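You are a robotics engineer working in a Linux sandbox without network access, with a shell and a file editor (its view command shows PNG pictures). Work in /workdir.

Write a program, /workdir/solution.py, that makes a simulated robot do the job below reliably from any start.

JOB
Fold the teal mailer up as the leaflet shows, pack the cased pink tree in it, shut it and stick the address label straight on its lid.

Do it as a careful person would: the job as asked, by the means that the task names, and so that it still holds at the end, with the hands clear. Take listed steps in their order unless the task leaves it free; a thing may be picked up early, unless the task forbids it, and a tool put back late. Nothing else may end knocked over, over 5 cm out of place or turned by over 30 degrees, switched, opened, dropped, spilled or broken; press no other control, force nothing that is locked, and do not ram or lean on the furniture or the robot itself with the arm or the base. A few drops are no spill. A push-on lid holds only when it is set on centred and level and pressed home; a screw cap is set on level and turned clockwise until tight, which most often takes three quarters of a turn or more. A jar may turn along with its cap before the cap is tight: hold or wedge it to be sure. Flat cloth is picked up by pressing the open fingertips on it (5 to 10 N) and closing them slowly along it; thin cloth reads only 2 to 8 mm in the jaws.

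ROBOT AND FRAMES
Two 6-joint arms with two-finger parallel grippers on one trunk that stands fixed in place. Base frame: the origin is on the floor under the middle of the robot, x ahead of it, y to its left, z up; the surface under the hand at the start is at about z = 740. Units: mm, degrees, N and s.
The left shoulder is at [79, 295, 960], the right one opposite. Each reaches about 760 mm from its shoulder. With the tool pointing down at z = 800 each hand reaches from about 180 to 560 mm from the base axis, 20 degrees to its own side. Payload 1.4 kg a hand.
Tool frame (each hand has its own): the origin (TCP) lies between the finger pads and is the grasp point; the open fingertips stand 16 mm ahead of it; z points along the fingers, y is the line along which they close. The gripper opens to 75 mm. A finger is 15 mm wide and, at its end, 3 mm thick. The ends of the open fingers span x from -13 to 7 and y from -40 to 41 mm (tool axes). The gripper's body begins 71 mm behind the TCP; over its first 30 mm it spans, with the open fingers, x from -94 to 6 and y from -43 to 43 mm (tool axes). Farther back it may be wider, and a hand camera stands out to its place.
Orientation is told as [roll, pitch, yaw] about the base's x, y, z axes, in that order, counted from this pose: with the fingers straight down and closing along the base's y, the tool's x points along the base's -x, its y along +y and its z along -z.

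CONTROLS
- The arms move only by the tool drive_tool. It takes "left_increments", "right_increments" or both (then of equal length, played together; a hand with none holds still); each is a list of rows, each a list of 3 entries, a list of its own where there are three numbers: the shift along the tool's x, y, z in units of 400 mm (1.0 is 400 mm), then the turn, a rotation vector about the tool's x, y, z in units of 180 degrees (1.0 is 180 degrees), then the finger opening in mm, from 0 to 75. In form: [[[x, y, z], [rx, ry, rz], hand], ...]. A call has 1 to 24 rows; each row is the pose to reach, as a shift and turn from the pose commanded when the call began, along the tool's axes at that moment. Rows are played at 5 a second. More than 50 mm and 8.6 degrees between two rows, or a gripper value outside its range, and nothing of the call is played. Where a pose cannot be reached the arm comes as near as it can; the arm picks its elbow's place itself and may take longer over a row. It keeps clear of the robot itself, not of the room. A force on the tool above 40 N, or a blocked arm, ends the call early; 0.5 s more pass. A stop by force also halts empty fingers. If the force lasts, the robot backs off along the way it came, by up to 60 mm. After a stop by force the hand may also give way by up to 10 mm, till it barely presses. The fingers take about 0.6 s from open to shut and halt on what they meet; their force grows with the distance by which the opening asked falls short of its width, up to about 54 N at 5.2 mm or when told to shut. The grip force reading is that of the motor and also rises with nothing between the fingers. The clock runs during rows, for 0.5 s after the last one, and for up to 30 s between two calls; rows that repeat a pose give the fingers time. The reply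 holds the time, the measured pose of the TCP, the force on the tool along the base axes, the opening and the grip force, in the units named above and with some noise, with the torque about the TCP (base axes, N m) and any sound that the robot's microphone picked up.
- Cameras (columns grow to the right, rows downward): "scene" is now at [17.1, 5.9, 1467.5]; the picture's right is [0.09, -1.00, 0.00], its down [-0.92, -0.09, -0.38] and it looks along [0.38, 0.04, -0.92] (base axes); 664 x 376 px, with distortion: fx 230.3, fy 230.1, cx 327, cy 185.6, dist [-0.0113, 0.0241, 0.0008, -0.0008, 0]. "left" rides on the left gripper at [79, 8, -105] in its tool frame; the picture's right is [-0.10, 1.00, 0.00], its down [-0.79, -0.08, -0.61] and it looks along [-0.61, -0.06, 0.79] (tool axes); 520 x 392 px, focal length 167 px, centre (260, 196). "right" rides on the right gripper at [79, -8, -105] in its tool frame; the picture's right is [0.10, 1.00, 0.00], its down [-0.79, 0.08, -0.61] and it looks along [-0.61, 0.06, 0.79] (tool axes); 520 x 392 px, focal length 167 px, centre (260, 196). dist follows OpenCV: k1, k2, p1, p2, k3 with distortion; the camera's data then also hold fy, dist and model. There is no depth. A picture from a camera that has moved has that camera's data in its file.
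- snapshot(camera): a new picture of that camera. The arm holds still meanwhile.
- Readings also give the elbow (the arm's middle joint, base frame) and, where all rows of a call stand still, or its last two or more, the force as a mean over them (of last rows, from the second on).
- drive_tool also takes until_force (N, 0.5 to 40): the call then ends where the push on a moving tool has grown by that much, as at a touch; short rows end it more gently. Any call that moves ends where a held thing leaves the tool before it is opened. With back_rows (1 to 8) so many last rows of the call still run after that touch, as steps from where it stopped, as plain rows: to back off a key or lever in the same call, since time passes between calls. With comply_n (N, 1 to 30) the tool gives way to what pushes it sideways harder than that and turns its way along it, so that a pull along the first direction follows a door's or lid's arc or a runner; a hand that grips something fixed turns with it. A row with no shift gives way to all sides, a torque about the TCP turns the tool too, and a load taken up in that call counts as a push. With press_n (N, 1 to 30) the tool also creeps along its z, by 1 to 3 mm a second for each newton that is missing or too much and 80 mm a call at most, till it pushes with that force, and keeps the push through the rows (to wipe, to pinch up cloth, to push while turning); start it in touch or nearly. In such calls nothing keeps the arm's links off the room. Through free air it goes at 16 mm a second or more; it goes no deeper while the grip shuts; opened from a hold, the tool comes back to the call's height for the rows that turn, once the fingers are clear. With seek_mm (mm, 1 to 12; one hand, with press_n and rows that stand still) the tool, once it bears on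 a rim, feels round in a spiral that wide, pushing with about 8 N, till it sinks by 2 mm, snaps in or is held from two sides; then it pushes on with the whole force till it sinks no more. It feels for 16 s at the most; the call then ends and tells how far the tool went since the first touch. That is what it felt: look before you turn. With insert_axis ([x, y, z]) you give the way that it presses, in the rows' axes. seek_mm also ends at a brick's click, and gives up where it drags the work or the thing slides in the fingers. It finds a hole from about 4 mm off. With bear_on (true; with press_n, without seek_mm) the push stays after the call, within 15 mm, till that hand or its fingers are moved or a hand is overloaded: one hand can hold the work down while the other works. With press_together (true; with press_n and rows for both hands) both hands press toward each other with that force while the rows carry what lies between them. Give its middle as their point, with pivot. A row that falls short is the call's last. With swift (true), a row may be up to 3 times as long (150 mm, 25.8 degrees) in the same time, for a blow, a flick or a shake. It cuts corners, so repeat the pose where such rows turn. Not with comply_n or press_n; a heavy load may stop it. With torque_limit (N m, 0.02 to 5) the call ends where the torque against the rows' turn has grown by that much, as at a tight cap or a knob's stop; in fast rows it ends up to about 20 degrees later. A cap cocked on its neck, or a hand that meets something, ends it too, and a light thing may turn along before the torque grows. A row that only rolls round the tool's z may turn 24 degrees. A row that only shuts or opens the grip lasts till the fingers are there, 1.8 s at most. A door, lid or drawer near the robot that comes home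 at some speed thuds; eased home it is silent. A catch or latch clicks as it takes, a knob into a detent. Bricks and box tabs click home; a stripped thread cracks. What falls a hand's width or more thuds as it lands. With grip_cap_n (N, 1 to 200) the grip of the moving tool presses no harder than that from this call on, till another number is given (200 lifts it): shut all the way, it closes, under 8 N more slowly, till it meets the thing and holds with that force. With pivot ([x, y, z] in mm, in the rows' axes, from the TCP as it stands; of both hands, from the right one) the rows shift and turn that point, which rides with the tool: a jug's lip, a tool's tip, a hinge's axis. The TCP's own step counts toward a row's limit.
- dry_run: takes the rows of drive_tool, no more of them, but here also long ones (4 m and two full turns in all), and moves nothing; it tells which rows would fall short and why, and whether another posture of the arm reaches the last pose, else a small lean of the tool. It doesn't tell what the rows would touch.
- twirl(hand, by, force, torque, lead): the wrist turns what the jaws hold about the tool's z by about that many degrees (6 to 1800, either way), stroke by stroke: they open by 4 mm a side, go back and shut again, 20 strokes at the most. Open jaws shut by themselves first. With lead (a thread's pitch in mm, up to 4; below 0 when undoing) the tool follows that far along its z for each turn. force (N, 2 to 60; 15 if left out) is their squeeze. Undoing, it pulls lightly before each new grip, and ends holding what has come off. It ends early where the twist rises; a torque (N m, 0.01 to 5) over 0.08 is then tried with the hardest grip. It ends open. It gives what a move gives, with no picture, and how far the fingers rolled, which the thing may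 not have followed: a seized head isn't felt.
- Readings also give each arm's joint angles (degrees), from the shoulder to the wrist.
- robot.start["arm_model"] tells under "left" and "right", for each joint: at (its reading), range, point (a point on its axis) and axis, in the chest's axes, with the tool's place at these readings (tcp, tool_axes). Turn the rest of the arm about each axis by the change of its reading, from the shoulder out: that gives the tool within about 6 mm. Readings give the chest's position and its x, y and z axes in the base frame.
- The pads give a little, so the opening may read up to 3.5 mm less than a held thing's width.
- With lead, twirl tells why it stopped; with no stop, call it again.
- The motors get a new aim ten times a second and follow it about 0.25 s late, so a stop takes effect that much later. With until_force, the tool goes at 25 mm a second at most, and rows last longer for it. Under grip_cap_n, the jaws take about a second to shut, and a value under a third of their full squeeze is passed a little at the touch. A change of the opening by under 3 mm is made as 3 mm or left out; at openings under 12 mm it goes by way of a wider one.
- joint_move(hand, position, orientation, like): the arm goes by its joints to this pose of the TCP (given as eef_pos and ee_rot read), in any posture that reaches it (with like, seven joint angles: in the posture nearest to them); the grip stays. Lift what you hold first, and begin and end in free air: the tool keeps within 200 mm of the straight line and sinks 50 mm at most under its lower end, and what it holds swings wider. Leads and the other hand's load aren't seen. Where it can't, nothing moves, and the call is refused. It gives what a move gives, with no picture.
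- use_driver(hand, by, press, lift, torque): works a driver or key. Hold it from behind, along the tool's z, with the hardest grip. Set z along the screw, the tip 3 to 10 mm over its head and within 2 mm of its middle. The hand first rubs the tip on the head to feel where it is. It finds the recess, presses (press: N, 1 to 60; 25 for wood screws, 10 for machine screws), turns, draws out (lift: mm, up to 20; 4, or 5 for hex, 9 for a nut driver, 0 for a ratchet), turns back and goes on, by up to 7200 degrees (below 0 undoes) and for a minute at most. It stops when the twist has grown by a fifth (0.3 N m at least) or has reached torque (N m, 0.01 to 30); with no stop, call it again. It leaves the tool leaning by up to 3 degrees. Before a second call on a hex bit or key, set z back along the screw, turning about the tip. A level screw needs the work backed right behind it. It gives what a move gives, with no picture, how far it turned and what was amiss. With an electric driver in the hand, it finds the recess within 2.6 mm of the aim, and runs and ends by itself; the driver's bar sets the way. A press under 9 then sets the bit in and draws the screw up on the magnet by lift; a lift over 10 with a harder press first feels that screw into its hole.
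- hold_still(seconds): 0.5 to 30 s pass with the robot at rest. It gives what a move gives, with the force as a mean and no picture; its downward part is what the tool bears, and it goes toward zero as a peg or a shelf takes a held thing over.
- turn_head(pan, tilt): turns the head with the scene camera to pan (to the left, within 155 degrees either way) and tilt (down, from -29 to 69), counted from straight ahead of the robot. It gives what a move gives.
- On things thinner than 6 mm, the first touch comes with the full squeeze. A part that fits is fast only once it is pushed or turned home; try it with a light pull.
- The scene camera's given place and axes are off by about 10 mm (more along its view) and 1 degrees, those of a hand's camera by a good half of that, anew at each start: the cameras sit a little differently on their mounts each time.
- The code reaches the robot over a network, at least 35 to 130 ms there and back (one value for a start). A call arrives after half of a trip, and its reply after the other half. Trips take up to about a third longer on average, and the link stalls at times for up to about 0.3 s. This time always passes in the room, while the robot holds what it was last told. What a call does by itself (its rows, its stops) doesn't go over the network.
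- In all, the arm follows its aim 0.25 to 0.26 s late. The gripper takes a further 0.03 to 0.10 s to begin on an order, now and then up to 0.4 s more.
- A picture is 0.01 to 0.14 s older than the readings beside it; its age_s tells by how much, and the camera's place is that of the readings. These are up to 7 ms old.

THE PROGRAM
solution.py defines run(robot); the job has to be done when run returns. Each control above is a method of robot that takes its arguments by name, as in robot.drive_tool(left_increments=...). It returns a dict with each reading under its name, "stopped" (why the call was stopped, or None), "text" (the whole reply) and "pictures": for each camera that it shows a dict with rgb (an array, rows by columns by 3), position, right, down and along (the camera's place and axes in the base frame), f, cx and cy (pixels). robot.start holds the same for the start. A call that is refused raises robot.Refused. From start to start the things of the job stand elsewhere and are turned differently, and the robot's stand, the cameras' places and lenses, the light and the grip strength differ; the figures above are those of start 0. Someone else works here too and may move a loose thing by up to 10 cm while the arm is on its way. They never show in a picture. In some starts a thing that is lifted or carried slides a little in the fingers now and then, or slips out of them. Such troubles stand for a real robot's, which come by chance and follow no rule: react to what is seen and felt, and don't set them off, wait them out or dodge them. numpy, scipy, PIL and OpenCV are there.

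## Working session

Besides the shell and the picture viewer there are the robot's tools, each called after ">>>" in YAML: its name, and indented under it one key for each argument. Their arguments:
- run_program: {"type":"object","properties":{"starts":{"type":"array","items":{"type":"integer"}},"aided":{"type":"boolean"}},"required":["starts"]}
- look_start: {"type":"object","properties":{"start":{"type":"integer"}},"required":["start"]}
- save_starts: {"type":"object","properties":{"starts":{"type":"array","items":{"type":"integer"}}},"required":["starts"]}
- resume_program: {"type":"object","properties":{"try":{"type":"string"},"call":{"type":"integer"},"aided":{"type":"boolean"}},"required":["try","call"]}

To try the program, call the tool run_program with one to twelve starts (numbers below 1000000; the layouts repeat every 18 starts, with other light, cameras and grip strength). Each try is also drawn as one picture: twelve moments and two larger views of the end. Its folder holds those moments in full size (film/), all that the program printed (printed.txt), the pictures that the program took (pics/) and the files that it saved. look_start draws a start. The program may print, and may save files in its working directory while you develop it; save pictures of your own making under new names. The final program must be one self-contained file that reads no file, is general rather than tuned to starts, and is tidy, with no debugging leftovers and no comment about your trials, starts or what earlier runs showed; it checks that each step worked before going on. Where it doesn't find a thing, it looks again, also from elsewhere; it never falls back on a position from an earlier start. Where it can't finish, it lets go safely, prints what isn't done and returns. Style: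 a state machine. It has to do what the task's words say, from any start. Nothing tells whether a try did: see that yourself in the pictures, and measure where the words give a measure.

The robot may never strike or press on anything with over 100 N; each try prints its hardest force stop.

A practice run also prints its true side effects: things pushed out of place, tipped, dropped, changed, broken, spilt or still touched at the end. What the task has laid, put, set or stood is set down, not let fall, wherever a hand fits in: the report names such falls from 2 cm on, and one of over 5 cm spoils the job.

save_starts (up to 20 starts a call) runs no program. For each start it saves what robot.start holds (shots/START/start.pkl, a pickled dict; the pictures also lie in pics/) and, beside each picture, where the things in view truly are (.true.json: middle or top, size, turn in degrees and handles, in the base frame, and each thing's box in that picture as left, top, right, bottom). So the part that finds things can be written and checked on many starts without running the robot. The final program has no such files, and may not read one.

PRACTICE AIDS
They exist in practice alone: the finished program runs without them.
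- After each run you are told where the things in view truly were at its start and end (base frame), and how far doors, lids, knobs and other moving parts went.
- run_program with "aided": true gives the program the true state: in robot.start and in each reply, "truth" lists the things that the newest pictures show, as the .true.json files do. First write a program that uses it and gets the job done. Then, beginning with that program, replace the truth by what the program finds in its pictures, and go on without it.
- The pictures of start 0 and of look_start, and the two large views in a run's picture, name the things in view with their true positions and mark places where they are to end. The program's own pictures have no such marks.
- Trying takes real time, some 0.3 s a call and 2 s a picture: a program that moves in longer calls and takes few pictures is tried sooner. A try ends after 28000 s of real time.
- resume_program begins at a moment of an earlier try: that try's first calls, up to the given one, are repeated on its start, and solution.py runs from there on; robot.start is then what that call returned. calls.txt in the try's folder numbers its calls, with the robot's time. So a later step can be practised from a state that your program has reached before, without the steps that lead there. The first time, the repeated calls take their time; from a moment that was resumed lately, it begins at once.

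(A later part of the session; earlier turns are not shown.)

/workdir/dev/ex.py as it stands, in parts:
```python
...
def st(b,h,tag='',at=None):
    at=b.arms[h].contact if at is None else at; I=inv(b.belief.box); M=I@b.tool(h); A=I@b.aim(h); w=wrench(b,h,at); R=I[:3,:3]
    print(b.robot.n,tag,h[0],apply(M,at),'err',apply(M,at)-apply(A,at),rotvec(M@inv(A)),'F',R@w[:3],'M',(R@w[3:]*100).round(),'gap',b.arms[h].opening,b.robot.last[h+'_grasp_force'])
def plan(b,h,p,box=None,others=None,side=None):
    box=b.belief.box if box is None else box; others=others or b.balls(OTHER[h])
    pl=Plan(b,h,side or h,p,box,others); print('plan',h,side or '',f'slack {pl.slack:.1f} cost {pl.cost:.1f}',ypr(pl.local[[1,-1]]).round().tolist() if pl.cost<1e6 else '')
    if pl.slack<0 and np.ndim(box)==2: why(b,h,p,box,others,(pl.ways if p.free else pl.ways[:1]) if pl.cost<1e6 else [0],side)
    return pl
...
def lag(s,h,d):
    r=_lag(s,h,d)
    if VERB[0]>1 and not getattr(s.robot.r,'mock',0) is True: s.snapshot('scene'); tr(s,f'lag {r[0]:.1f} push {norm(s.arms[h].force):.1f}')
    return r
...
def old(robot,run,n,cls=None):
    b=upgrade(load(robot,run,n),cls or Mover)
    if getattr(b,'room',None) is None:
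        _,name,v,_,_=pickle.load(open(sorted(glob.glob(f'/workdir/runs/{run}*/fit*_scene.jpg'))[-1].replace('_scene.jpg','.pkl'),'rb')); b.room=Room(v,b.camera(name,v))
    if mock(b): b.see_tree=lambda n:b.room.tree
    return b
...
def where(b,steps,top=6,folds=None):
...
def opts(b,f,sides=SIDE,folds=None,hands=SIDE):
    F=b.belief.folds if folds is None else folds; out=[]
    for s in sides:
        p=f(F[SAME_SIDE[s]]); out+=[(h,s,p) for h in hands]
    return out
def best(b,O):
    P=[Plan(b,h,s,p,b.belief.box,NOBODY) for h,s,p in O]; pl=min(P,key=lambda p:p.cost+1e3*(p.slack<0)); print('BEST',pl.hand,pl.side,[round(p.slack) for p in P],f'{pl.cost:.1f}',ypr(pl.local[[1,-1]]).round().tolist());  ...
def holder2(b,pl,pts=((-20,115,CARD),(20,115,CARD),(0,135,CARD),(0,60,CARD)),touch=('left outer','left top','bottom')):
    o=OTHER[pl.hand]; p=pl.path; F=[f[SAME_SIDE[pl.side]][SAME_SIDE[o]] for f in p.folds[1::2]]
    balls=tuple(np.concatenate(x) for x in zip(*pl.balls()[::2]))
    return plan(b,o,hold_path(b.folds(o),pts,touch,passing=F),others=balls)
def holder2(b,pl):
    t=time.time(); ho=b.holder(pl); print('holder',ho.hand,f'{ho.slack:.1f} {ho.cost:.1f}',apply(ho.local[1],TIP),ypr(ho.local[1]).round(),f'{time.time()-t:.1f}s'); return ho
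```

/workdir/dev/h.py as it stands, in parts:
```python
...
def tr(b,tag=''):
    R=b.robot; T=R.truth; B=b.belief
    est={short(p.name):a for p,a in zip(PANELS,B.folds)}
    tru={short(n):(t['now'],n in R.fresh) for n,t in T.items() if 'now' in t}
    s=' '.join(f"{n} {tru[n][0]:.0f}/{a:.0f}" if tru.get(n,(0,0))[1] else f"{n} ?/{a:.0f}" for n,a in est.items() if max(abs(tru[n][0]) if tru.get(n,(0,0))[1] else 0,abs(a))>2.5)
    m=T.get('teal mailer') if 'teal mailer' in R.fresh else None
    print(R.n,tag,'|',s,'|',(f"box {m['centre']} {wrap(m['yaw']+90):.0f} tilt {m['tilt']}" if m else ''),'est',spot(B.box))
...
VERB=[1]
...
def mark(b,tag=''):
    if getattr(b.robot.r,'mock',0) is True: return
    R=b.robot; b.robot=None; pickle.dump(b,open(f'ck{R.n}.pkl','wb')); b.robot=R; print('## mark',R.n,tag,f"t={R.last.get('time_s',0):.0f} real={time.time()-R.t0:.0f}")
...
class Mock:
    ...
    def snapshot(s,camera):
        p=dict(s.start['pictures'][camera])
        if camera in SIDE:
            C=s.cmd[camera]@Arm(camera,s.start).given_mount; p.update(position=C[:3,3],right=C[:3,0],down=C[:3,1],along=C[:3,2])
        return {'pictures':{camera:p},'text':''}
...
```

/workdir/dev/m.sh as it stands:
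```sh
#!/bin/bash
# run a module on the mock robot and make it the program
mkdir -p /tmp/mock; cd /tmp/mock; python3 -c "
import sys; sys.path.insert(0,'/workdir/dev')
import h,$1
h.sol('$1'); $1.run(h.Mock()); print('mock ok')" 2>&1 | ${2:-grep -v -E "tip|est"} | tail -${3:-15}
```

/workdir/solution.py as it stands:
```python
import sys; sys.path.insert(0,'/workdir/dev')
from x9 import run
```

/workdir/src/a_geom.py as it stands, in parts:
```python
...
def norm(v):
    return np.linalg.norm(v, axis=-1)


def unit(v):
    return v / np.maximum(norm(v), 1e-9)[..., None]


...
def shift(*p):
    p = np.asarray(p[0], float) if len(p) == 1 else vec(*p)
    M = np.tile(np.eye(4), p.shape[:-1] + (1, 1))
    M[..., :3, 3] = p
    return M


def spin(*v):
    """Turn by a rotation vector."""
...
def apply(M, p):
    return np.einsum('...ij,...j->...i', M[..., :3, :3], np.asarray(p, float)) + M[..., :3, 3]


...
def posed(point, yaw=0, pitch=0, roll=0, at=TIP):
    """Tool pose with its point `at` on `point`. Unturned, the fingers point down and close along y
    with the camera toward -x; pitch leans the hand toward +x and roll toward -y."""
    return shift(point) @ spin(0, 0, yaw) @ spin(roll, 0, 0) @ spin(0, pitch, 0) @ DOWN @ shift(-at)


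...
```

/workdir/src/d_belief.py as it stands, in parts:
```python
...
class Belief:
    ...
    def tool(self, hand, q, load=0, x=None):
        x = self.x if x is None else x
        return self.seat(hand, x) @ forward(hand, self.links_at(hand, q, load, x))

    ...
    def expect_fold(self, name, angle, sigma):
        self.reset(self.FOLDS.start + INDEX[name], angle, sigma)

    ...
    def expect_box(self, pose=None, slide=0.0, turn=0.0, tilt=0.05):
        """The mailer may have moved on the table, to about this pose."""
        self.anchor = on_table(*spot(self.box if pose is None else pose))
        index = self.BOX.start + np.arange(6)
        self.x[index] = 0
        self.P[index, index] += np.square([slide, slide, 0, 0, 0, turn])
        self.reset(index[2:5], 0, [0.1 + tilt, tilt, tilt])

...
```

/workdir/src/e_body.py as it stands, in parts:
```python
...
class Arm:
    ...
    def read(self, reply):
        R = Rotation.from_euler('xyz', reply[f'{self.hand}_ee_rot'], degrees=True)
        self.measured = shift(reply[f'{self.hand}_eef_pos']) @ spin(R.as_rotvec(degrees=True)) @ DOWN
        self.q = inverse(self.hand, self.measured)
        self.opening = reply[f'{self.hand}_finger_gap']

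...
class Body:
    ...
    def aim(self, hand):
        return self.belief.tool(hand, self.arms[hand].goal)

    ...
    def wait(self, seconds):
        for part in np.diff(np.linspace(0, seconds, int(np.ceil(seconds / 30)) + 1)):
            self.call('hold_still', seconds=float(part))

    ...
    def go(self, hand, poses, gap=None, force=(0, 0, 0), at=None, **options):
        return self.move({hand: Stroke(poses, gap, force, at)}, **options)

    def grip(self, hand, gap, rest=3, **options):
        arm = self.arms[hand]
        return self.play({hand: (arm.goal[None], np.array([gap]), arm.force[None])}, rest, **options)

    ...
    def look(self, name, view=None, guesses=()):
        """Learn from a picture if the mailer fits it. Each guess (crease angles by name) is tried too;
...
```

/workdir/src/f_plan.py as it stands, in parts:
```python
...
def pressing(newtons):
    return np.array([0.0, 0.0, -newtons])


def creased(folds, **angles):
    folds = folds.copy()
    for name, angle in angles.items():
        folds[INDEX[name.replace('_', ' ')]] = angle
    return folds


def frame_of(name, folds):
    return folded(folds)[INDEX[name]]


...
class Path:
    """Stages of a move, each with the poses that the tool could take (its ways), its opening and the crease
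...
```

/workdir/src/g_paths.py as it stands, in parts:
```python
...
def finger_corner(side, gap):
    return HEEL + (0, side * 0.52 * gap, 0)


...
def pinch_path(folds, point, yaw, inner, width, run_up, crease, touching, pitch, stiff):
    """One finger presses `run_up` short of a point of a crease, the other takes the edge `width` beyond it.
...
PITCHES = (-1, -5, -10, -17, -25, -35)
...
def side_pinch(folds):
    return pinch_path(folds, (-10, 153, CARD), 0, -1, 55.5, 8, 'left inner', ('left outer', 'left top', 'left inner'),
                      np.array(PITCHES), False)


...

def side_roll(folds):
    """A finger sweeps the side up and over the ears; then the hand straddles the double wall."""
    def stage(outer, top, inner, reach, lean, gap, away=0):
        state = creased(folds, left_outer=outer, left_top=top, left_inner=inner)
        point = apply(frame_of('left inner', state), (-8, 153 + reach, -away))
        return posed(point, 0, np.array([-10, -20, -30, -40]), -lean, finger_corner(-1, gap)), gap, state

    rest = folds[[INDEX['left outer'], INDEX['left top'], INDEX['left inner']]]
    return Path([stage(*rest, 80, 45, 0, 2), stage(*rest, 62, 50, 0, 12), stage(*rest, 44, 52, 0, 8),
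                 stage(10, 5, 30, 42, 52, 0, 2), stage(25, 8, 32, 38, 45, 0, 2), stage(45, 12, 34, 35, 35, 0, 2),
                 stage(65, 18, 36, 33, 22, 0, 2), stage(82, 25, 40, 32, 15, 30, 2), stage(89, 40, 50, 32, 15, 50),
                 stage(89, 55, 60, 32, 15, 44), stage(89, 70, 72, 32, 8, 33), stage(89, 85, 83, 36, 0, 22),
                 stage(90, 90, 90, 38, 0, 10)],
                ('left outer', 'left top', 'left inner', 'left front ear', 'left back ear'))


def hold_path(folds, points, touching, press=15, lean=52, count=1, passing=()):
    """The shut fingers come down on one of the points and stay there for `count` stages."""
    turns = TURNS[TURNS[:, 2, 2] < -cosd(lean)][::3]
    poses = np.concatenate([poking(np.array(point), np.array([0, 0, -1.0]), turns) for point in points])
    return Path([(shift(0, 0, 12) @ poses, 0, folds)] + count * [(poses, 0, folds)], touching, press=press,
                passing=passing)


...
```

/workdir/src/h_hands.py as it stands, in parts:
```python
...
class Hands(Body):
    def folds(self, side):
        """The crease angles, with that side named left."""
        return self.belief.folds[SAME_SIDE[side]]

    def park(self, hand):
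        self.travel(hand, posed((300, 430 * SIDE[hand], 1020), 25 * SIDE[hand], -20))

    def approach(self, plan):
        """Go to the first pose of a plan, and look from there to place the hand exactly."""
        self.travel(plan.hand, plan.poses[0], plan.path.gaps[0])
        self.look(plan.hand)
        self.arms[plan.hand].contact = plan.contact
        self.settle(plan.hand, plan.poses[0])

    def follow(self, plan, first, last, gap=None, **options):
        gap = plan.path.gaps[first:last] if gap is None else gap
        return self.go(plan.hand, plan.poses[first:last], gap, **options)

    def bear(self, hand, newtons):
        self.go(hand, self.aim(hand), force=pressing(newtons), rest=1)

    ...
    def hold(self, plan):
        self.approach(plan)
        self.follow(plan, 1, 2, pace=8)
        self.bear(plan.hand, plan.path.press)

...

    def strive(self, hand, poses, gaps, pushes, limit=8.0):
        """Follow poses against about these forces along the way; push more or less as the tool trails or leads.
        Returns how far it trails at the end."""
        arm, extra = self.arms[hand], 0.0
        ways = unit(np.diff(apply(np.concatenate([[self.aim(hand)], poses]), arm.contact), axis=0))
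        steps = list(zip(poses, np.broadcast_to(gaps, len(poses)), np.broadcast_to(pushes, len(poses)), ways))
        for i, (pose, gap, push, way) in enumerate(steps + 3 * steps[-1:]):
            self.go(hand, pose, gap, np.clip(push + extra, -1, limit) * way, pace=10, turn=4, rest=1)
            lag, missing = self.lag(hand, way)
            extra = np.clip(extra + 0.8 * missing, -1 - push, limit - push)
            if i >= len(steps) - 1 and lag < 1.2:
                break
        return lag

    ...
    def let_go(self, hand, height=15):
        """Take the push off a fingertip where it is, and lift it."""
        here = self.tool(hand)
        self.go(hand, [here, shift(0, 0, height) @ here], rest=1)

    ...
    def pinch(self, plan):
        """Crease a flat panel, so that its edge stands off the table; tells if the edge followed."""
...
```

View /workdir/w/a.png

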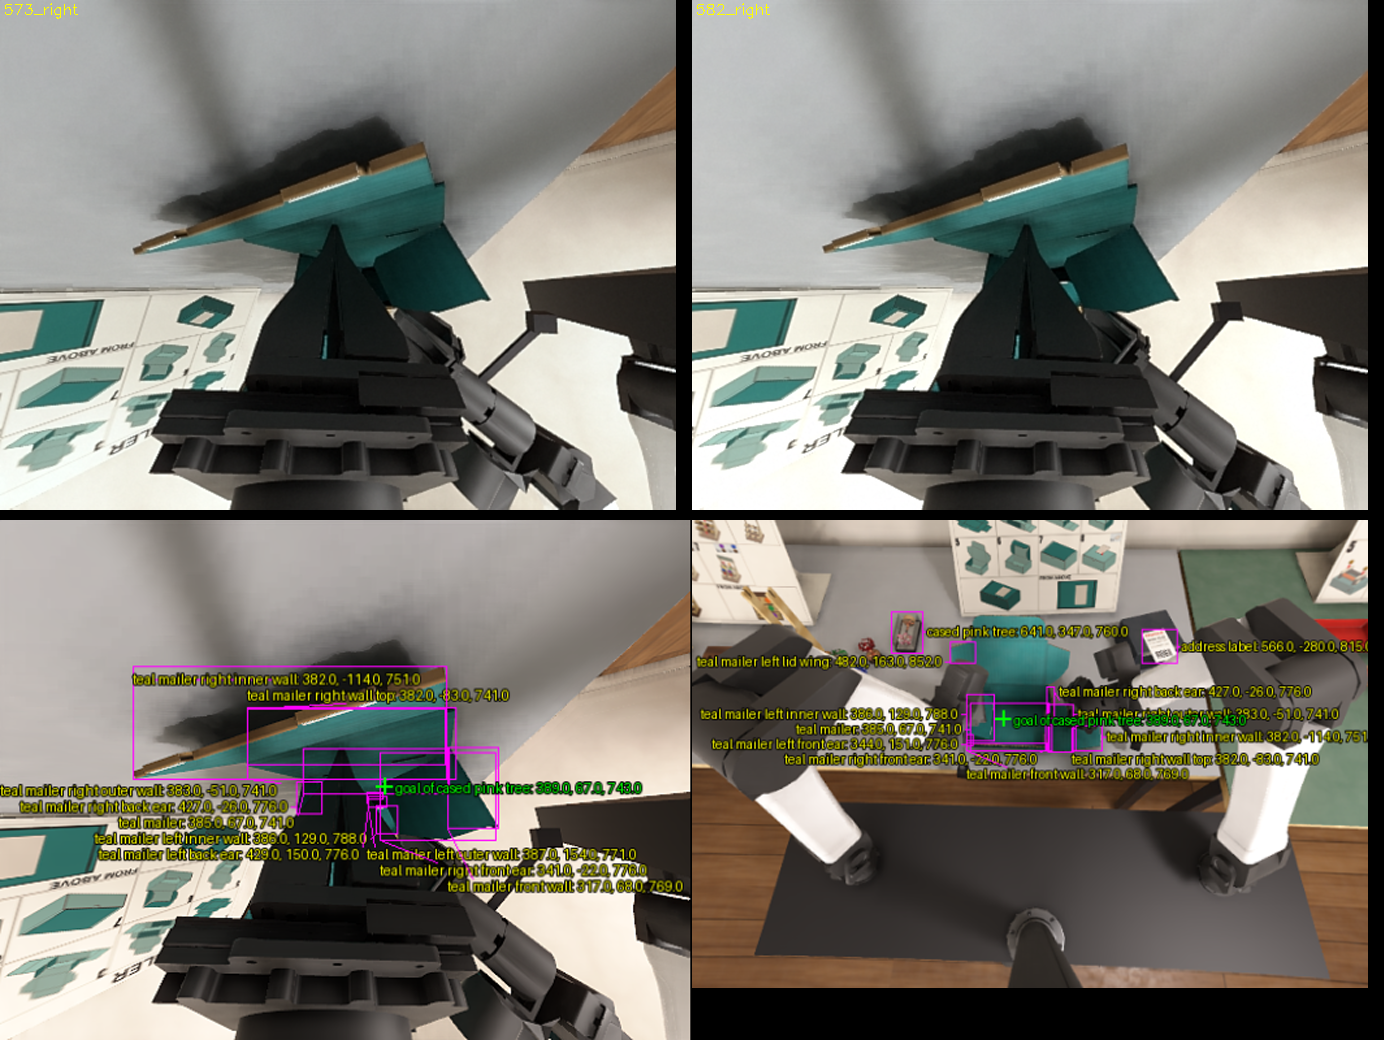

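```bash
cd /workdir/src; python3 - <<'E'
s=open('g_paths.py').read()
a=s.index("def side_roll(folds):"); e=s.index("def hold_path(")
s=s[:a]+'''def side_roll(folds):
    """A finger sweeps the side up and over the ears. Then the hand opens and straddles the double wall: one
    finger backs the outer wall while the other pushes the inner wall round, far from its crease."""
    def stage(outer, top, inner, reach, lean, straddle=False, away=0):
        state = creased(folds, left_outer=outer, left_top=top, left_inner=inner)
        point = apply(frame_of('left inner', state), (-8, 153 + reach, -away))
        gap = straddle * (90.5 - point[1]) / 1.04
        return posed(point, 0, np.array([-10, -20, -30, -40]), -lean, finger_corner(-1, gap)), gap, state

    rest = folds[[INDEX['left outer'], INDEX['left top'], INDEX['left inner']]]
    sweep = [stage(*rest, 80, 45, away=2), stage(*rest, 62, 50, away=12), stage(*rest, 44, 52, away=8)]
    if rest[0] < 25:
        sweep += [stage(8, 5, 30, 42, 52), stage(22, 8, 34, 40, 45), stage(42, 8, 34, 38, 35)]
    return Path(sweep + [stage(65, 8, 34, 38, 22), stage(85, 8, 34, 40, 12)]
                + [stage(90, top, inner, 43, 0, True) for top, inner in (
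                    (14, 42), (22, 55), (28, 66), (33, 77), (38, 87), (44, 96), (52, 103), (66, 104), (90, 90))],
                ('left outer', 'left top', 'left inner', 'left front ear', 'left back ear'))


'''+s[e:]
open('g_paths.py','w').write(s)
s=open('h_hands.py').read()
s=s.replace("def strive(self, hand, poses, gaps, pushes, limit=8.0):","def strive(self, hand, poses, gaps, pushes, limit=8.0, ways=None):")
s=s.replace("        ways = unit(np.diff(apply(np.concatenate([[self.aim(hand)], poses]), arm.contact), axis=0))\n","        if ways is None:\n            ways = unit(np.diff(apply(np.concatenate([[self.aim(hand)], poses]), arm.contact), axis=0))\n")
s+='''
    def roll_side(self, plan):
        hand, gaps, poses = plan.hand, plan.path.gaps, plan.poses
        self.approach(plan)
        self.follow(plan, 1, 3, pace=10)
        normals = np.array([frame_of('left inner', folds)[:3, 2] for folds in plan.path.folds]) * (1, SIDE[plan.side], 1)
        normals = normals @ self.belief.box[:3, :3].T
        outward = normals[:, 2] < 0
        outward[:normals[:, 2].argmin()] = False
        ways = np.where(outward[:, None], (0, 0, -1), normals)
        pushes = 3 * np.where(outward, -normals[:, 2], 1)
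        self.grip(hand, 0, rest=0, grip_cap_n=25)
        self.strive(hand, plan.poses[3:-2], gaps[3:-2], pushes[3:-2], 9, ways[3:-2])
'''
open('h_hands.py','w').write(s)
E
cd ../dev; python3 - <<'E'
s=open('ex.py').read()
s=s.replace("s.snapshot('scene'); tr(s,f'lag {r[0]:.1f} push {norm(s.arms[h].force):.1f}')","[s.snapshot(c) for c in CAMS]; s.robot.fresh=list(s.robot.truth) if len(CAMS)>1 else s.robot.fresh; tr(s,f'lag {r[0]:.1f} push {norm(s.arms[h].force):.1f} gap {s.arms[h].opening} tip {apply(inv(s.belief.box)@s.tool(h),TIP)}')")
s+="CAMS=['scene']\n"
open('ex.py','w').write(s)
s=open('h.py').read()
s=s.replace("""    s=' '.join(f"{n} {tru[n][0]:.0f}/{a:.0f}" if""","""    if ONLY: print(R.n,tag,'|',*[f"{n} {tru[n][0]:.0f}" for n in ONLY if n in tru],T['teal mailer']['tilt']); return
    s=' '.join(f"{n} {tru[n][0]:.0f}/{a:.0f}" if""")
s+="ONLY=[]\n"
open('h.py','w').write(s)
E
cat > x9.py <<'E'
from ex import *
def run(robot):
    b=old(robot,'052',485); VERB[0]=0; B=b.belief; CAMS[:]=['scene','right']; ONLY[:]='front back Lfear Lbear Louter Ltop Linner'.split()
    pl=best(b,opts(b,side_roll,['left'],None,['left'])); ho=holder2(b,pl); h=pl.hand; G=pl.path.gaps
    b.hold(ho); VERB[0]=2; b.roll_side(pl); mark(b,'in')
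    for i in (-2,-1):
        b.go(h,pl.poses[i],G[i],pace=8,rest=3); b.lag(h,np.array([0,0,-1.])); st(b,h)
    b.grip(h,0,rest=5); b.lag(h,np.array([0,0,-1.])); st(b,h)
    mark(b,'end')
E
time ./m.sh x9 "grep -v est" 40 | cut -c1-150
```

```text
BEST left left [3] 0.4 [[-0.0, -40.0, -50.0], [-0.0, -40.0, 0.0]]
holder right 4.4 0.4 [   2.9 -130.5    7.3] [ 60. -40.  10.] 6.9s
516  l [-4.9 83.1 21.7] err [-1.5  1.2 -2. ] [ 0.2  0.3 -0.1] F [ 0. -0.  0.] M [0. 0. 0.] gap 16.683255169545948 0
517  l [-4.9 86.5 18. ] err [-1.5  1.2 -2. ] [ 0.2  0.3 -0.1] F [ 0. -0.  0.] M [0. 0. 0.] gap 10.09615384615386 0
518  l [-4.9 86.5 18. ] err [-1.5  1.2 -2. ] [ 0.2  0.3 -0.1] F [ 0. -0.  0.] M [0. 0. 0.] gap 2.2 0
mock ok
real	0m9.097s
user	0m8.618s
sys	0m0.307s
```

>>> resume_program:
  try: "052_start8"
  call: 485
  aided: true

```text
start 8: the program ran to its end; ended at 868 s after 72 calls; force stops 0; side effects: post box right side is still touched; post box left side is still touched; post box left inner is still touched; picture: runs/053_start8/film.png
truly, at the start (base frame, mm): teal mailer middle [401.0, 14.0, 741.0], turned -96.0 degrees; cased pink tree middle [578.0, 191.0, 760.0], turned 142.0 degrees; teal mailer inside top [405.0, 14.0, 743.0], turned -96.0 degrees; address label middle [566.0, -280.0, 815.0], turned -73.0 degrees; orange carnelian tree middle [371.0, 485.0, 772.0], turned -90.0 degrees; yellow citrine tree middle [406.0, 425.0, 772.0], turned -90.0 degrees; purple amethyst tree middle [451.0, 485.0, 772.0], turned -90.0 degrees; blue sodalite tree middle [486.0, 425.0, 772.0], turned -90.0 degrees; stepped side middle [483.0, 551.0, 850.0], turned -90.0 degrees; stepped side middle [483.0, 599.0, 850.0], turned -90.0 degrees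; slotted block middle [484.0, 575.0, 750.0], turned -90.0 degrees; green aventurine tree middle [536.0, 485.0, 772.0], turned -90.0 degrees; new roller middle [531.0, -750.0, 766.0], turned -90.0 degrees; roller cradle middle [531.0, -745.0, 752.0], turned -90.0 degrees; red garnet tree middle [571.0, 425.0, 772.0], turned -90.0 degrees; teal mailer left inner wall middle [421.0, 195.0, 741.0], turned to 0.0 degrees (shut 90.0, open 0.0)
truly, at the end (base frame, mm): teal mailer middle [393.0, 66.0, 741.0], turned -94.0 degrees; cased pink tree middle [641.0, 347.0, 760.0], turned 179.0 degrees; teal mailer inside top [397.0, 66.0, 743.0], turned -94.0 degrees; address label middle [566.0, -280.0, 815.0], turned -73.0 degrees; teal mailer left wall top middle [399.0, 152.0, 803.0], turned to 21.9 degrees (shut 90.0, open 0.0); teal mailer right wall top middle [384.0, -83.0, 741.0], turned to 0.4 degrees (shut 90.0, open 0.0); teal mailer left inner wall middle [397.0, 132.0, 784.0], turned to 115.7 degrees (shut 90.0, open 0.0); teal mailer right outer wall middle [386.0, -51.0, 741.0], turned to -0.0 degrees (shut 90.0, open 0.0); teal mailer left outer wall middle [399.0, 154.0, 771.0], turned to 90.7 degrees (shut 90.0, open 0.0); teal mailer left front ear middle [358.0, 153.0, 775.0], turned to 91.5 degrees (shut 90.0, open 0.0); teal mailer right inner wall middle [382.0, -114.0, 751.0], turned to 18.2 degrees (shut 90.0, open 0.0); teal mailer left back ear middle [439.0, 148.0, 775.0], turned to 91.5 degrees (shut 90.0, open 0.0); teal mailer right front ear middle [347.0, -20.0, 775.0], turned to 81.2 degrees (shut 90.0, open 0.0); teal mailer right back ear middle [429.0, -28.0, 775.0], turned to 75.5 degrees (shut 90.0, open 0.0); teal mailer front wall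 middle [327.0, 70.0, 769.0], turned to 75.6 degrees (shut 90.0, open 0.0); teal mailer back wall middle [459.0, 62.0, 770.0], turned to 75.4 degrees (shut 90.0, open 0.0)
truly, parts that move: teal mailer left inner wall turns from 90 (shut) to 0 (open) degrees: 0 at the start, 0 to 115.7 on the way, 115.7 at the end; teal mailer left lid wing turns from 90 (shut) to 0 (open) degrees: 0.5 at the start, 0.5 to 0.5 on the way, 0.5 at the end; teal mailer left wall top turns from 90 (shut) to 0 (open) degrees: 1.1 at the start, 1 to 21.9 on the way, 21.9 at the end; teal mailer left outer wall turns from 90 (shut) to 0 (open) degrees: 0 at the start, 0 to 92 on the way, 90.7 at the end; teal mailer left back ear turns from 90 (shut) to 0 (open) degrees: 76.9 at the start, 76.8 to 95.5 on the way, 91.5 at the end; teal mailer left front ear turns from 90 (shut) to 0 (open) degrees: 82.6 at the start, 82.5 to 95.9 on the way, 91.5 at the end; teal mailer front wall turns from 90 (shut) to 0 (open) degrees: 72.2 at the start, 72.2 to 81.9 on the way, 75.6 at the end; teal mailer back wall turns from 90 (shut) to 0 (open) degrees: 72.2 at the start, 71.9 to 75.4 on the way, 75.4 at the end
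front 73 back 72 Lfear 83 Lbear 77 Louter 7 Ltop 6 Linner 33 2
509 lag -0.9 push 1.4 gap 0.0 tip [ -1.9 169.6  67.2] | front 73 back 72 Lfear 82 Lbear 77 Louter 10 Ltop 8 Linner 37 6
512 lag 3.4 push 1.2 gap 0.0 tip [  1.2 146.8  88.3] | front 73 back 72 Lfear 82 Lbear 77 Louter 15 Ltop 10 Linner 40 13
515 lag 1.3 push 1.8 gap 0.0 tip [ -0.1 107.1 102.5] | front 73 back 72 Lfear 82 Lbear 78 Louter 62 Ltop 4 Linner 25 10
518 lag -2.9 push 2.1 gap 0.0 tip [-6.2 69.4 99.2] | front 73 back 72 Lfear 90 Lbear 90 Louter 90 Ltop 5 Linner 30 0
521 lag -0.2 push 1.4 gap 37.2 tip [-1.2 69.8 95.5] | front 73 back 72 Lfear 93 Lbear 93 Louter 91 Ltop 12 Linner 44 0
524 lag 1.6 push 1.3 gap 44.4 tip [-0.2 68.1 81.8] | front 73 back 72 Lfear 95 Lbear 95 Louter 92 Ltop 15 Linner 60 0
527 lag 1.4 push 1.7 gap 47.2 tip [-0.2 67.3 68.8] | front 73 back 72 Lfear 96 Lbear 96 Louter 92 Ltop 15 Linner 78 0
530 lag 0.7 push 1.8 gap 44.2 tip [-0.3 67.5 56.1] | front 73 back 72 Lfear 91 Lbear 91 Louter 90 Ltop 13 Linner 98 0
533 lag 1.4 push 1.6 gap 41.4 tip [-1.  68.8 46.3] | front 73 back 72 Lfear 90 Lbear 90 Louter 90 Ltop 12 Linner 112 0
536 lag 10.0 push 1.4 gap 36.2 tip [ 0.1 70.3 45.9] | front 73 back 72 Lfear 92 Lbear 91 Louter 91 Ltop 12 Linner 115 0
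539 lag 17.5 push 2.7 gap 33.2 tip [10.1 70.8 46.3] | front 73 back 72 Lfear 92 Lbear 92 Louter 91 Ltop 15 Linner 115 0
542 lag 17.7 push 6.0 gap 32.8 tip [ 9.9 70.3 46.6] | front 74 back 73 Lfear 92 Lbear 92 Louter 91 Ltop 16 Linner 114 0
545 lag 17.5 push 9.0 gap 31.8 tip [ 9.9 70.8 46.4] | front 74 back 73 Lfear 92 Lbear 92 Louter 91 Ltop 16 Linner 114 0
548 lag 17.6 push 9.0 gap 30.6 tip [ 9.9 71.4 46.5] | front 74 back 74 Lfear 92 Lbear 92 Louter 91 Ltop 18 Linner 115 0
## mark 548 in t=862 real=85
551 lag 22.6 push 0.0 gap 29.2 tip [11.9 73.5 46.4] | front 75 back 74 Lfear 92 Lbear 91 Louter 91 Ltop 19 Linner 115 0
551  l [11.9 73.5 46.4] err [15.4 -8.3 22.6] [-1.6 -4.6  0.4] F [  8.2  -1.6 -15.1] M [ 9. -4. -5.] gap 29.2 22.4
554 lag 26.8 push 0.0 gap 27.8 tip [20.4 73.9 46.8] | front 75 back 75 Lfear 92 Lbear 92 Louter 91 Ltop 20 Linner 115 0
554  l [20.4 73.9 46.8] err [ 23.8 -11.4  26.8] [-2.5 -6.5  0.4] F [  6.5  -3.  -11.5] M [42. 54. 34.] gap 27.8 22.6
557 lag 26.5 push 0.0 gap 26.6 tip [20.3 74.7 46.6] | front 76 back 75 Lfear 92 Lbear 92 Louter 91 Ltop 22 Linner 116 0
557  l [20.3 74.7 46.6] err [ 23.7 -10.6  26.5] [-2.4 -6.5  0.4] F [  6.6  -3.3 -11.3] M [46. 61. 38.] gap 26.6 22.1
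## mark 557 end t=867 real=97
```

```bash
cd /workdir; cat runs/053*/printed.txt | cut -c1-200 | head -14
```

```text
BEST left left [3] 0.4 [[-0.0, -40.0, -50.0], [-0.0, -40.0, 0.0]]
holder right 4.4 0.4 [   2.9 -130.5    7.3] [ 60. -40.  10.] 6.8s
   fit 496 left 0.77 233
496  | front 73 back 72 Lfear 83 Lbear 77 Louter -0 Ltop 1 Linner 21 0
506 lag -8.3 push 3.0 gap 0.0 tip [ -2.5 181.6  47.5] | front 73 back 72 Lfear 83 Lbear 77 Louter 7 Ltop 6 Linner 33 2
509 lag -0.9 push 1.4 gap 0.0 tip [ -1.9 169.6  67.2] | front 73 back 72 Lfear 82 Lbear 77 Louter 10 Ltop 8 Linner 37 6
512 lag 3.4 push 1.2 gap 0.0 tip [  1.2 146.8  88.3] | front 73 back 72 Lfear 82 Lbear 77 Louter 15 Ltop 10 Linner 40 13
515 lag 1.3 push 1.8 gap 0.0 tip [ -0.1 107.1 102.5] | front 73 back 72 Lfear 82 Lbear 78 Louter 62 Ltop 4 Linner 25 10
518 lag -2.9 push 2.1 gap 0.0 tip [-6.2 69.4 99.2] | front 73 back 72 Lfear 90 Lbear 90 Louter 90 Ltop 5 Linner 30 0
521 lag -0.2 push 1.4 gap 37.2 tip [-1.2 69.8 95.5] | front 73 back 72 Lfear 93 Lbear 93 Louter 91 Ltop 12 Linner 44 0
524 lag 1.6 push 1.3 gap 44.4 tip [-0.2 68.1 81.8] | front 73 back 72 Lfear 95 Lbear 95 Louter 92 Ltop 15 Linner 60 0
527 lag 1.4 push 1.7 gap 47.2 tip [-0.2 67.3 68.8] | front 73 back 72 Lfear 96 Lbear 96 Louter 92 Ltop 15 Linner 78 0
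530 lag 0.7 push 1.8 gap 44.2 tip [-0.3 67.5 56.1] | front 73 back 72 Lfear 91 Lbear 91 Louter 90 Ltop 13 Linner 98 0
533 lag 1.4 push 1.6 gap 41.4 tip [-1.  68.8 46.3] | front 73 back 72 Lfear 90 Lbear 90 Louter 90 Ltop 12 Linner 112 0
```

```bash
cd /workdir/src; python3 - <<'E'
s=open('g_paths.py').read()
s=s.replace('''    return pinch_path(folds, (-10, 153, CARD), 0, -1, 55.5, 8, 'left inner', ('left outer', 'left top', 'left inner'),
                      np.array(PITCHES), False)''','''    """A crease that has been bent once gives first ever after, and the top has to fold before the inner wall."""
    return pinch_path(folds, (-10, 146.1, CARD), 0, -1, 62.4, 8, 'left top', ('left outer', 'left top', 'left inner'),
                      np.array(PITCHES), False)''')
open('g_paths.py','w').write(s)
E
cd ../dev; cat > x10.py <<'E'
from ex import *
def run(robot):
    b=old(robot,'025',39); VERB[0]=0; B=b.belief; ONLY[:]='Louter Ltop Linner Router Rtop Rinner'.split()
    for h in ('left','right','left'):
        pl=best(b,opts(b,side_pinch,[h],None,[h])); print(b.pinch(pl)); b.snapshot(h); tr(b)
        B.expect_fold(f'{h} top',18,8); B.expect_fold(f'{h} inner',5,8); B.expect_box(None,2,1); b.look(h); b.park(h); b.look('scene'); print(B.folds)
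E
ls ../runs/025*; time ./m.sh x10 "grep -v est" 40 | cut -c1-150
```

```text
calls.txt
ck39.pkl
film
film.png
fit017.pkl
fit017_scene.jpg
fit019.pkl
fit019_left.jpg
fit021.pkl
fit021_left.jpg
fit023.pkl
fit023_left.jpg
fit025.pkl
fit025_left.jpg
fit027.pkl
fit027_left.jpg
fit030.pkl
fit030_right.jpg
fit032.pkl
fit032_right.jpg
fit034.pkl
fit034_right.jpg
fit036.pkl
fit036_right.jpg
fit038.pkl
fit038_right.jpg
pics
printed.txt
solution.py
Traceback (most recent call last):
  File "<string>", line 4, in <module>
    h.sol('x10'); x10.run(h.Mock()); print('mock ok')
                  ~~~~~~~^^^^^^^^^^
  File "/workdir/dev/x10.py", line 5, in run
  File "/workdir/dev/h.py", line 26, in tr
    if ONLY: print(R.n,tag,'|',*[f"{n} {tru[n][0]:.0f}" for n in ONLY if n in tru],T['teal mailer']['tilt']); return
                                                                                   ~^^^^^^^^^^^^^^^
KeyError: 'teal mailer'
BEST left left [2] 0.6 [[0.0, -17.0, -2.0], [0.0, -17.0, 47.0]]
  MOCK limit left 1.3 plate 110.0 [-22.   -0.5  94.8  86.7  91.9 -24.9]
False
real	0m3.898s
user	0m3.516s
sys	0m0.351s
```

```bash
cd /workdir/dev; sed -i "s/,T\['teal mailer'\]\['tilt'\]); return/,T.get('teal mailer',{}).get('tilt')); return/" h.py; ./m.sh x10 "grep -v est" 4 | cut -c1-150
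```

```text
False
108  | None
[ 0.  -0.1 -0.2 -0.1  0.   0.1  0.1 -0.1 18.   5.  -0.   0.   0.  -0.1 18.   5.  -0. ]
mock ok
```

>>> resume_program:
  try: "025_start8"
  call: 39
  aided: true

```text
start 8: the program ran to its end; ended at 165 s after 64 calls; force stops 0; side effects: none; picture: runs/054_start8/film.png
truly, at the start (base frame, mm): teal mailer middle [401.0, 14.0, 741.0], turned -96.0 degrees; cased pink tree middle [578.0, 191.0, 760.0], turned 142.0 degrees; teal mailer inside top [405.0, 14.0, 743.0], turned -96.0 degrees; address label middle [566.0, -280.0, 815.0], turned -73.0 degrees; orange carnelian tree middle [371.0, 485.0, 772.0], turned -90.0 degrees; yellow citrine tree middle [406.0, 425.0, 772.0], turned -90.0 degrees; purple amethyst tree middle [451.0, 485.0, 772.0], turned -90.0 degrees; blue sodalite tree middle [486.0, 425.0, 772.0], turned -90.0 degrees; stepped side middle [483.0, 551.0, 850.0], turned -90.0 degrees; stepped side middle [483.0, 599.0, 850.0], turned -90.0 degrees; slotted block middle [484.0, 575.0, 750.0], turned -90.0 degrees; green aventurine tree middle [536.0, 485.0, 772.0], turned -90.0 degrees; new roller middle [531.0, -750.0, 766.0], turned -90.0 degrees; roller cradle middle [531.0, -745.0, 752.0], turned -90.0 degrees; red garnet tree middle [571.0, 425.0, 772.0], turned -90.0 degrees; teal mailer left inner wall middle [421.0, 195.0, 741.0], turned to 0.0 degrees (shut 90.0, open 0.0)
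truly, at the end (base frame, mm): teal mailer middle [399.0, 13.0, 742.0], turned -97.0 degrees; cased pink tree middle [578.0, 191.0, 760.0], turned 142.0 degrees; teal mailer inside top [403.0, 13.0, 743.0], turned -97.0 degrees; address label middle [566.0, -280.0, 815.0], turned -73.0 degrees; orange carnelian tree middle [371.0, 485.0, 772.0], turned -90.0 degrees; yellow citrine tree middle [406.0, 425.0, 772.0], turned -90.0 degrees; purple amethyst tree middle [451.0, 485.0, 772.0], turned -90.0 degrees; blue sodalite tree middle [486.0, 425.0, 772.0], turned -90.0 degrees; stepped side middle [483.0, 551.0, 850.0], turned -90.0 degrees; stepped side middle [483.0, 599.0, 850.0], turned -90.0 degrees; green aventurine tree middle [536.0, 485.0, 772.0], turned -90.0 degrees; slotted block middle [484.0, 575.0, 750.0], turned -90.0 degrees; red garnet tree middle [571.0, 425.0, 772.0], turned -90.0 degrees; teal mailer left inner wall middle [419.0, 188.0, 759.0], turned to 36.0 degrees (shut 90.0, open 0.0); teal mailer right inner wall middle [379.0, -165.0, 753.0], turned to 23.5 degrees (shut 90.0, open 0.0); teal mailer left wall top middle [416.0, 162.0, 742.0], turned to 1.0 degrees (shut 90.0, open 0.0)
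truly, parts that move: teal mailer left inner wall turns from 90 (shut) to 0 (open) degrees: 0 at the start, -0.2 to 74.5 on the way, 36 at the end; teal mailer left wall top turns from 90 (shut) to 0 (open) degrees: 0 at the start, -0.1 to 12.7 on the way, 1 at the end; teal mailer left outer wall turns from 90 (shut) to 0 (open) degrees: -0 at the start, -0.1 to 0.1 on the way, 0.1 at the end; teal mailer left front ear turns from 90 (shut) to 0 (open) degrees: -0 at the start, -0 to -0 on the way, 0 at the end; teal mailer left back ear turns from 90 (shut) to 0 (open) degrees: 0 at the start, 0 to 0 on the way, 0 at the end; teal mailer right inner wall turns from 90 (shut) to 0 (open) degrees: 0 at the start, -0.1 to 49.6 on the way, 23.5 at the end; teal mailer right wall top turns from 90 (shut) to 0 (open) degrees: 0 at the start, -0.2 to 8.3 on the way, -0.2 at the end; teal mailer right outer wall turns from 90 (shut) to 0 (open) degrees: -0 at the start, -0.1 to -0 on the way, 0 at the end
BEST left left [2] 0.6 [[0.0, -17.0, -2.0], [0.0, -17.0, 47.0]]
False
58  | Louter 0 Ltop -0 Linner 23 Router 0 Rinner 0 0
[ 0.  -0.  -0.2 -0.1  0.1  0.1  0.1 -0.2  7.6 15.9 -0.   0.1 -0.  -0.  -0.1 -0.1 -0. ]
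BEST right right [2] 0.6 [[-0.0, -17.0, 2.0], [-0.0, -17.0, -47.0]]
False
79  | Louter 0 Ltop -0 Linner 23 Router 0 Rtop -0 Rinner 24 0
[-0.3 -0.2 -0.4  0.4 -0.7  0.3 -0.2  0.3  5.1 17.  -0.4  0.1  0.3 -1.   7.3 17.9 -0.5]
BEST left left [2] 0.6 [[0.0, -17.0, -2.0], [0.0, -17.0, 47.0]]
False
100  | Louter 0 Ltop 1 Linner 36 Router 0 Rtop -0 Rinner 24 0
[-0.3 -0.  -0.5  0.3 -0.3 -0.2 -0.3 -1.5 17.4 21.4 -0.1  0.  -0.1 -0.8  7.9 17.2 -0.2]
```

```bash
cd /workdir/src; python3 - <<'E'
s=open('g_paths.py').read()
s=s.replace('''    """A crease that has been bent once gives first ever after, and the top has to fold before the inner wall."""
    return pinch_path(folds, (-10, 146.1, CARD), 0, -1, 62.4, 8, 'left top', ''','''    return pinch_path(folds, (-10, 153, CARD), 0, -1, 55.5, 8, 'left inner', ''')
open('g_paths.py','w').write(s)
E
cd ../dev; cat > x9.py <<'E'
from ex import *
def run(robot):
    b=old(robot,'053',548); VERB[0]=2; B=b.belief; CAMS[:]=['scene','right']; ONLY[:]='front back Lfear Lbear Louter Ltop Linner'.split(); h='left'; D=np.array([0,0,-1.])
    b.go(h,b.tool(h),force=pressing(4)); b.grip(h,0,grip_cap_n=200); b.lag(h,D)
    for i in range(7):
        b.wait(5); b.go(h,b.tool(h),force=pressing(4)); b.lag(h,D)
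    mark(b,'end')
E
./m.sh x9 "grep -v est" 4 | cut -c1-150
```

```text
mock ok
```

>>> resume_program:
  try: "053_start8"
  call: 548
  aided: true

```text
start 8: the program ran to its end; ended at 911 s after 32 calls; force stops 0; side effects: post box right side is still touched; post box left side is still touched; post box left inner is still touched; picture: runs/055_start8/film.png
truly, at the start (base frame, mm): teal mailer middle [401.0, 14.0, 741.0], turned -96.0 degrees; cased pink tree middle [578.0, 191.0, 760.0], turned 142.0 degrees; teal mailer inside top [405.0, 14.0, 743.0], turned -96.0 degrees; address label middle [566.0, -280.0, 815.0], turned -73.0 degrees; orange carnelian tree middle [371.0, 485.0, 772.0], turned -90.0 degrees; yellow citrine tree middle [406.0, 425.0, 772.0], turned -90.0 degrees; purple amethyst tree middle [451.0, 485.0, 772.0], turned -90.0 degrees; blue sodalite tree middle [486.0, 425.0, 772.0], turned -90.0 degrees; stepped side middle [483.0, 551.0, 850.0], turned -90.0 degrees; stepped side middle [483.0, 599.0, 850.0], turned -90.0 degrees; slotted block middle [484.0, 575.0, 750.0], turned -90.0 degrees; green aventurine tree middle [536.0, 485.0, 772.0], turned -90.0 degrees; new roller middle [531.0, -750.0, 766.0], turned -90.0 degrees; roller cradle middle [531.0, -745.0, 752.0], turned -90.0 degrees; red garnet tree middle [571.0, 425.0, 772.0], turned -90.0 degrees; teal mailer left inner wall middle [421.0, 195.0, 741.0], turned to 0.0 degrees (shut 90.0, open 0.0)
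truly, at the end (base frame, mm): teal mailer middle [386.0, 67.0, 741.0], turned -91.0 degrees; cased pink tree middle [641.0, 347.0, 760.0], turned 179.0 degrees; teal mailer inside top [390.0, 67.0, 743.0], turned -91.0 degrees; address label middle [566.0, -280.0, 815.0], turned -73.0 degrees; teal mailer left wall top middle [388.0, 151.0, 801.0], turned to 57.8 degrees (shut 90.0, open 0.0); teal mailer right wall top middle [383.0, -83.0, 741.0], turned to 0.4 degrees (shut 90.0, open 0.0); teal mailer left inner wall middle [388.0, 149.0, 775.0], turned to 121.6 degrees (shut 90.0, open 0.0); teal mailer left outer wall middle [388.0, 155.0, 771.0], turned to 90.5 degrees (shut 90.0, open 0.0); teal mailer right outer wall middle [384.0, -51.0, 741.0], turned to -0.0 degrees (shut 90.0, open 0.0); teal mailer left front ear middle [351.0, 152.0, 773.0], turned to 90.0 degrees (shut 90.0, open 0.0); teal mailer right inner wall middle [383.0, -113.0, 751.0], turned to 18.2 degrees (shut 90.0, open 0.0); teal mailer left back ear middle [425.0, 151.0, 773.0], turned to 89.9 degrees (shut 90.0, open 0.0); teal mailer right front ear middle [347.0, -21.0, 772.0], turned to 81.2 degrees (shut 90.0, open 0.0); teal mailer right back ear middle [422.0, -25.0, 772.0], turned to 75.5 degrees (shut 90.0, open 0.0); teal mailer front wall middle [323.0, 68.0, 770.0], turned to 82.1 degrees (shut 90.0, open 0.0); teal mailer left lid wing middle [462.0, 164.0, 857.0], turned to 0.5 degrees (shut 90.0, open 0.0)
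truly, parts that move: teal mailer left inner wall turns from 90 (shut) to 0 (open) degrees: 0 at the start, 0 to 124.6 on the way, 121.6 at the end; teal mailer left lid wing turns from 90 (shut) to 0 (open) degrees: 0.5 at the start, 0.5 to 0.5 on the way, 0.5 at the end; teal mailer left wall top turns from 90 (shut) to 0 (open) degrees: 1 at the start, 1 to 57.8 on the way, 57.8 at the end; teal mailer right wall top turns from 90 (shut) to 0 (open) degrees: 0.4 at the start, 0.4 to 0.4 on the way, 0.4 at the end; teal mailer right outer wall turns from 90 (shut) to 0 (open) degrees: 0 at the start, 0 to 12.7 on the way, -0 at the end; teal mailer right inner wall turns from 90 (shut) to 0 (open) degrees: 18.2 at the start, 18.2 to 18.2 on the way, 18.2 at the end; teal mailer right front ear turns from 90 (shut) to 0 (open) degrees: 81.5 at the start, 81.2 to 81.5 on the way, 81.2 at the end; teal mailer right back ear turns from 90 (shut) to 0 (open) degrees: 75.7 at the start, 75.5 to 75.7 on the way, 75.5 at the end
552 lag -0.3 push 4.0 gap 26.0 tip [ 9.3 73.7 46.2] | front 75 back 75 Lfear 92 Lbear 92 Louter 91 Ltop 22 Linner 115 0
556 lag -0.6 push 4.0 gap 19.6 tip [ 9.1 77.9 46. ] | front 78 back 77 Lfear 89 Lbear 90 Louter 90 Ltop 33 Linner 117 0
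560 lag 0.0 push 4.0 gap 10.2 tip [ 9.5 82.  46. ] | front 81 back 77 Lfear 90 Lbear 90 Louter 90 Ltop 48 Linner 124 0
564 lag 0.1 push 4.0 gap 8.0 tip [ 8.2 82.9 45.4] | front 82 back 77 Lfear 90 Lbear 90 Louter 90 Ltop 57 Linner 122 0
568 lag 0.1 push 4.0 gap 8.0 tip [ 8.3 83.3 45.3] | front 82 back 77 Lfear 90 Lbear 90 Louter 90 Ltop 58 Linner 122 0
572 lag 0.0 push 4.0 gap 8.0 tip [ 8.4 83.2 45.3] | front 82 back 77 Lfear 90 Lbear 90 Louter 90 Ltop 58 Linner 122 0
576 lag 0.1 push 4.0 gap 8.0 tip [ 8.4 83.1 45.4] | front 82 back 77 Lfear 90 Lbear 90 Louter 90 Ltop 58 Linner 122 0
580 lag 0.1 push 4.0 gap 8.0 tip [ 8.3 83.1 45.3] | front 82 back 77 Lfear 90 Lbear 90 Louter 90 Ltop 58 Linner 122 0
## mark 580 end t=911 real=109
```

```bash
cd /workdir/dev; cat > x9.py <<'E'
from ex import *
def run(robot):
    b=old(robot,'055',580); VERB[0]=0; B=b.belief; CAMS[:]=['scene','right']; ONLY[:]='front back Lfear Lbear Louter Ltop Linner'.split(); h='right'; D=np.array([0,0,-1.])
    for n,a in dict(left_outer=90,left_top=58,left_inner=122,front=82,back=77,left_front_ear=90,left_back_ear=90).items(): B.expect_fold(n.replace('_',' '),a,2)
    B.expect_box(B.box@shift(6,0,0)@spin(0,0,-1.5),2,1)
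    b.let_go(h); b.grip('left',5,grip_cap_n=8)
    p=hold_path(B.folds,[(x,83,64) for x in (30,38,46,-40,-48)],('left outer','left top','left inner','left back ear','left front ear'),press=20,lean=62)
    pl=plan(b,h,p,side='left')
    b.approach(pl); b.follow(pl,1,2,pace=8); VERB[0]=2
    for f in (4,8,12,16,20,24):
        b.bear(h,f); b.wait(1); b.lag(h,D)
    b.grip('left',20,grip_cap_n=200); b.lag(h,D); b.let_go(h); b.lag(h,D); b.grip('left',60); b.lag(h,D)
    mark(b,'end')
E
./m.sh x9 "grep -v est" 14 | cut -c1-150
```

```text
    h.sol('x9'); x9.run(h.Mock()); print('mock ok')
                 ~~~~~~^^^^^^^^^^
  File "/workdir/dev/x9.py", line 9, in run
    b.approach(pl); b.follow(pl,1,2,pace=8); VERB[0]=2
    ~~~~~~~~~~^^^^
  File "/workdir/src/h_hands.py", line 32, in approach
    self.travel(plan.hand, plan.poses[0], plan.path.gaps[0])
                           ^^^^^^^^^^
  File "/workdir/src/f_plan.py", line 159, in poses
    return self.belief.box @ self.local
                             ^^^^^^^^^^
AttributeError: 'Plan' object has no attribute 'local'
plan right left slack -99.0 cost 1000000.0 
  way 0 0:J3=-129 1:J3=-129
```

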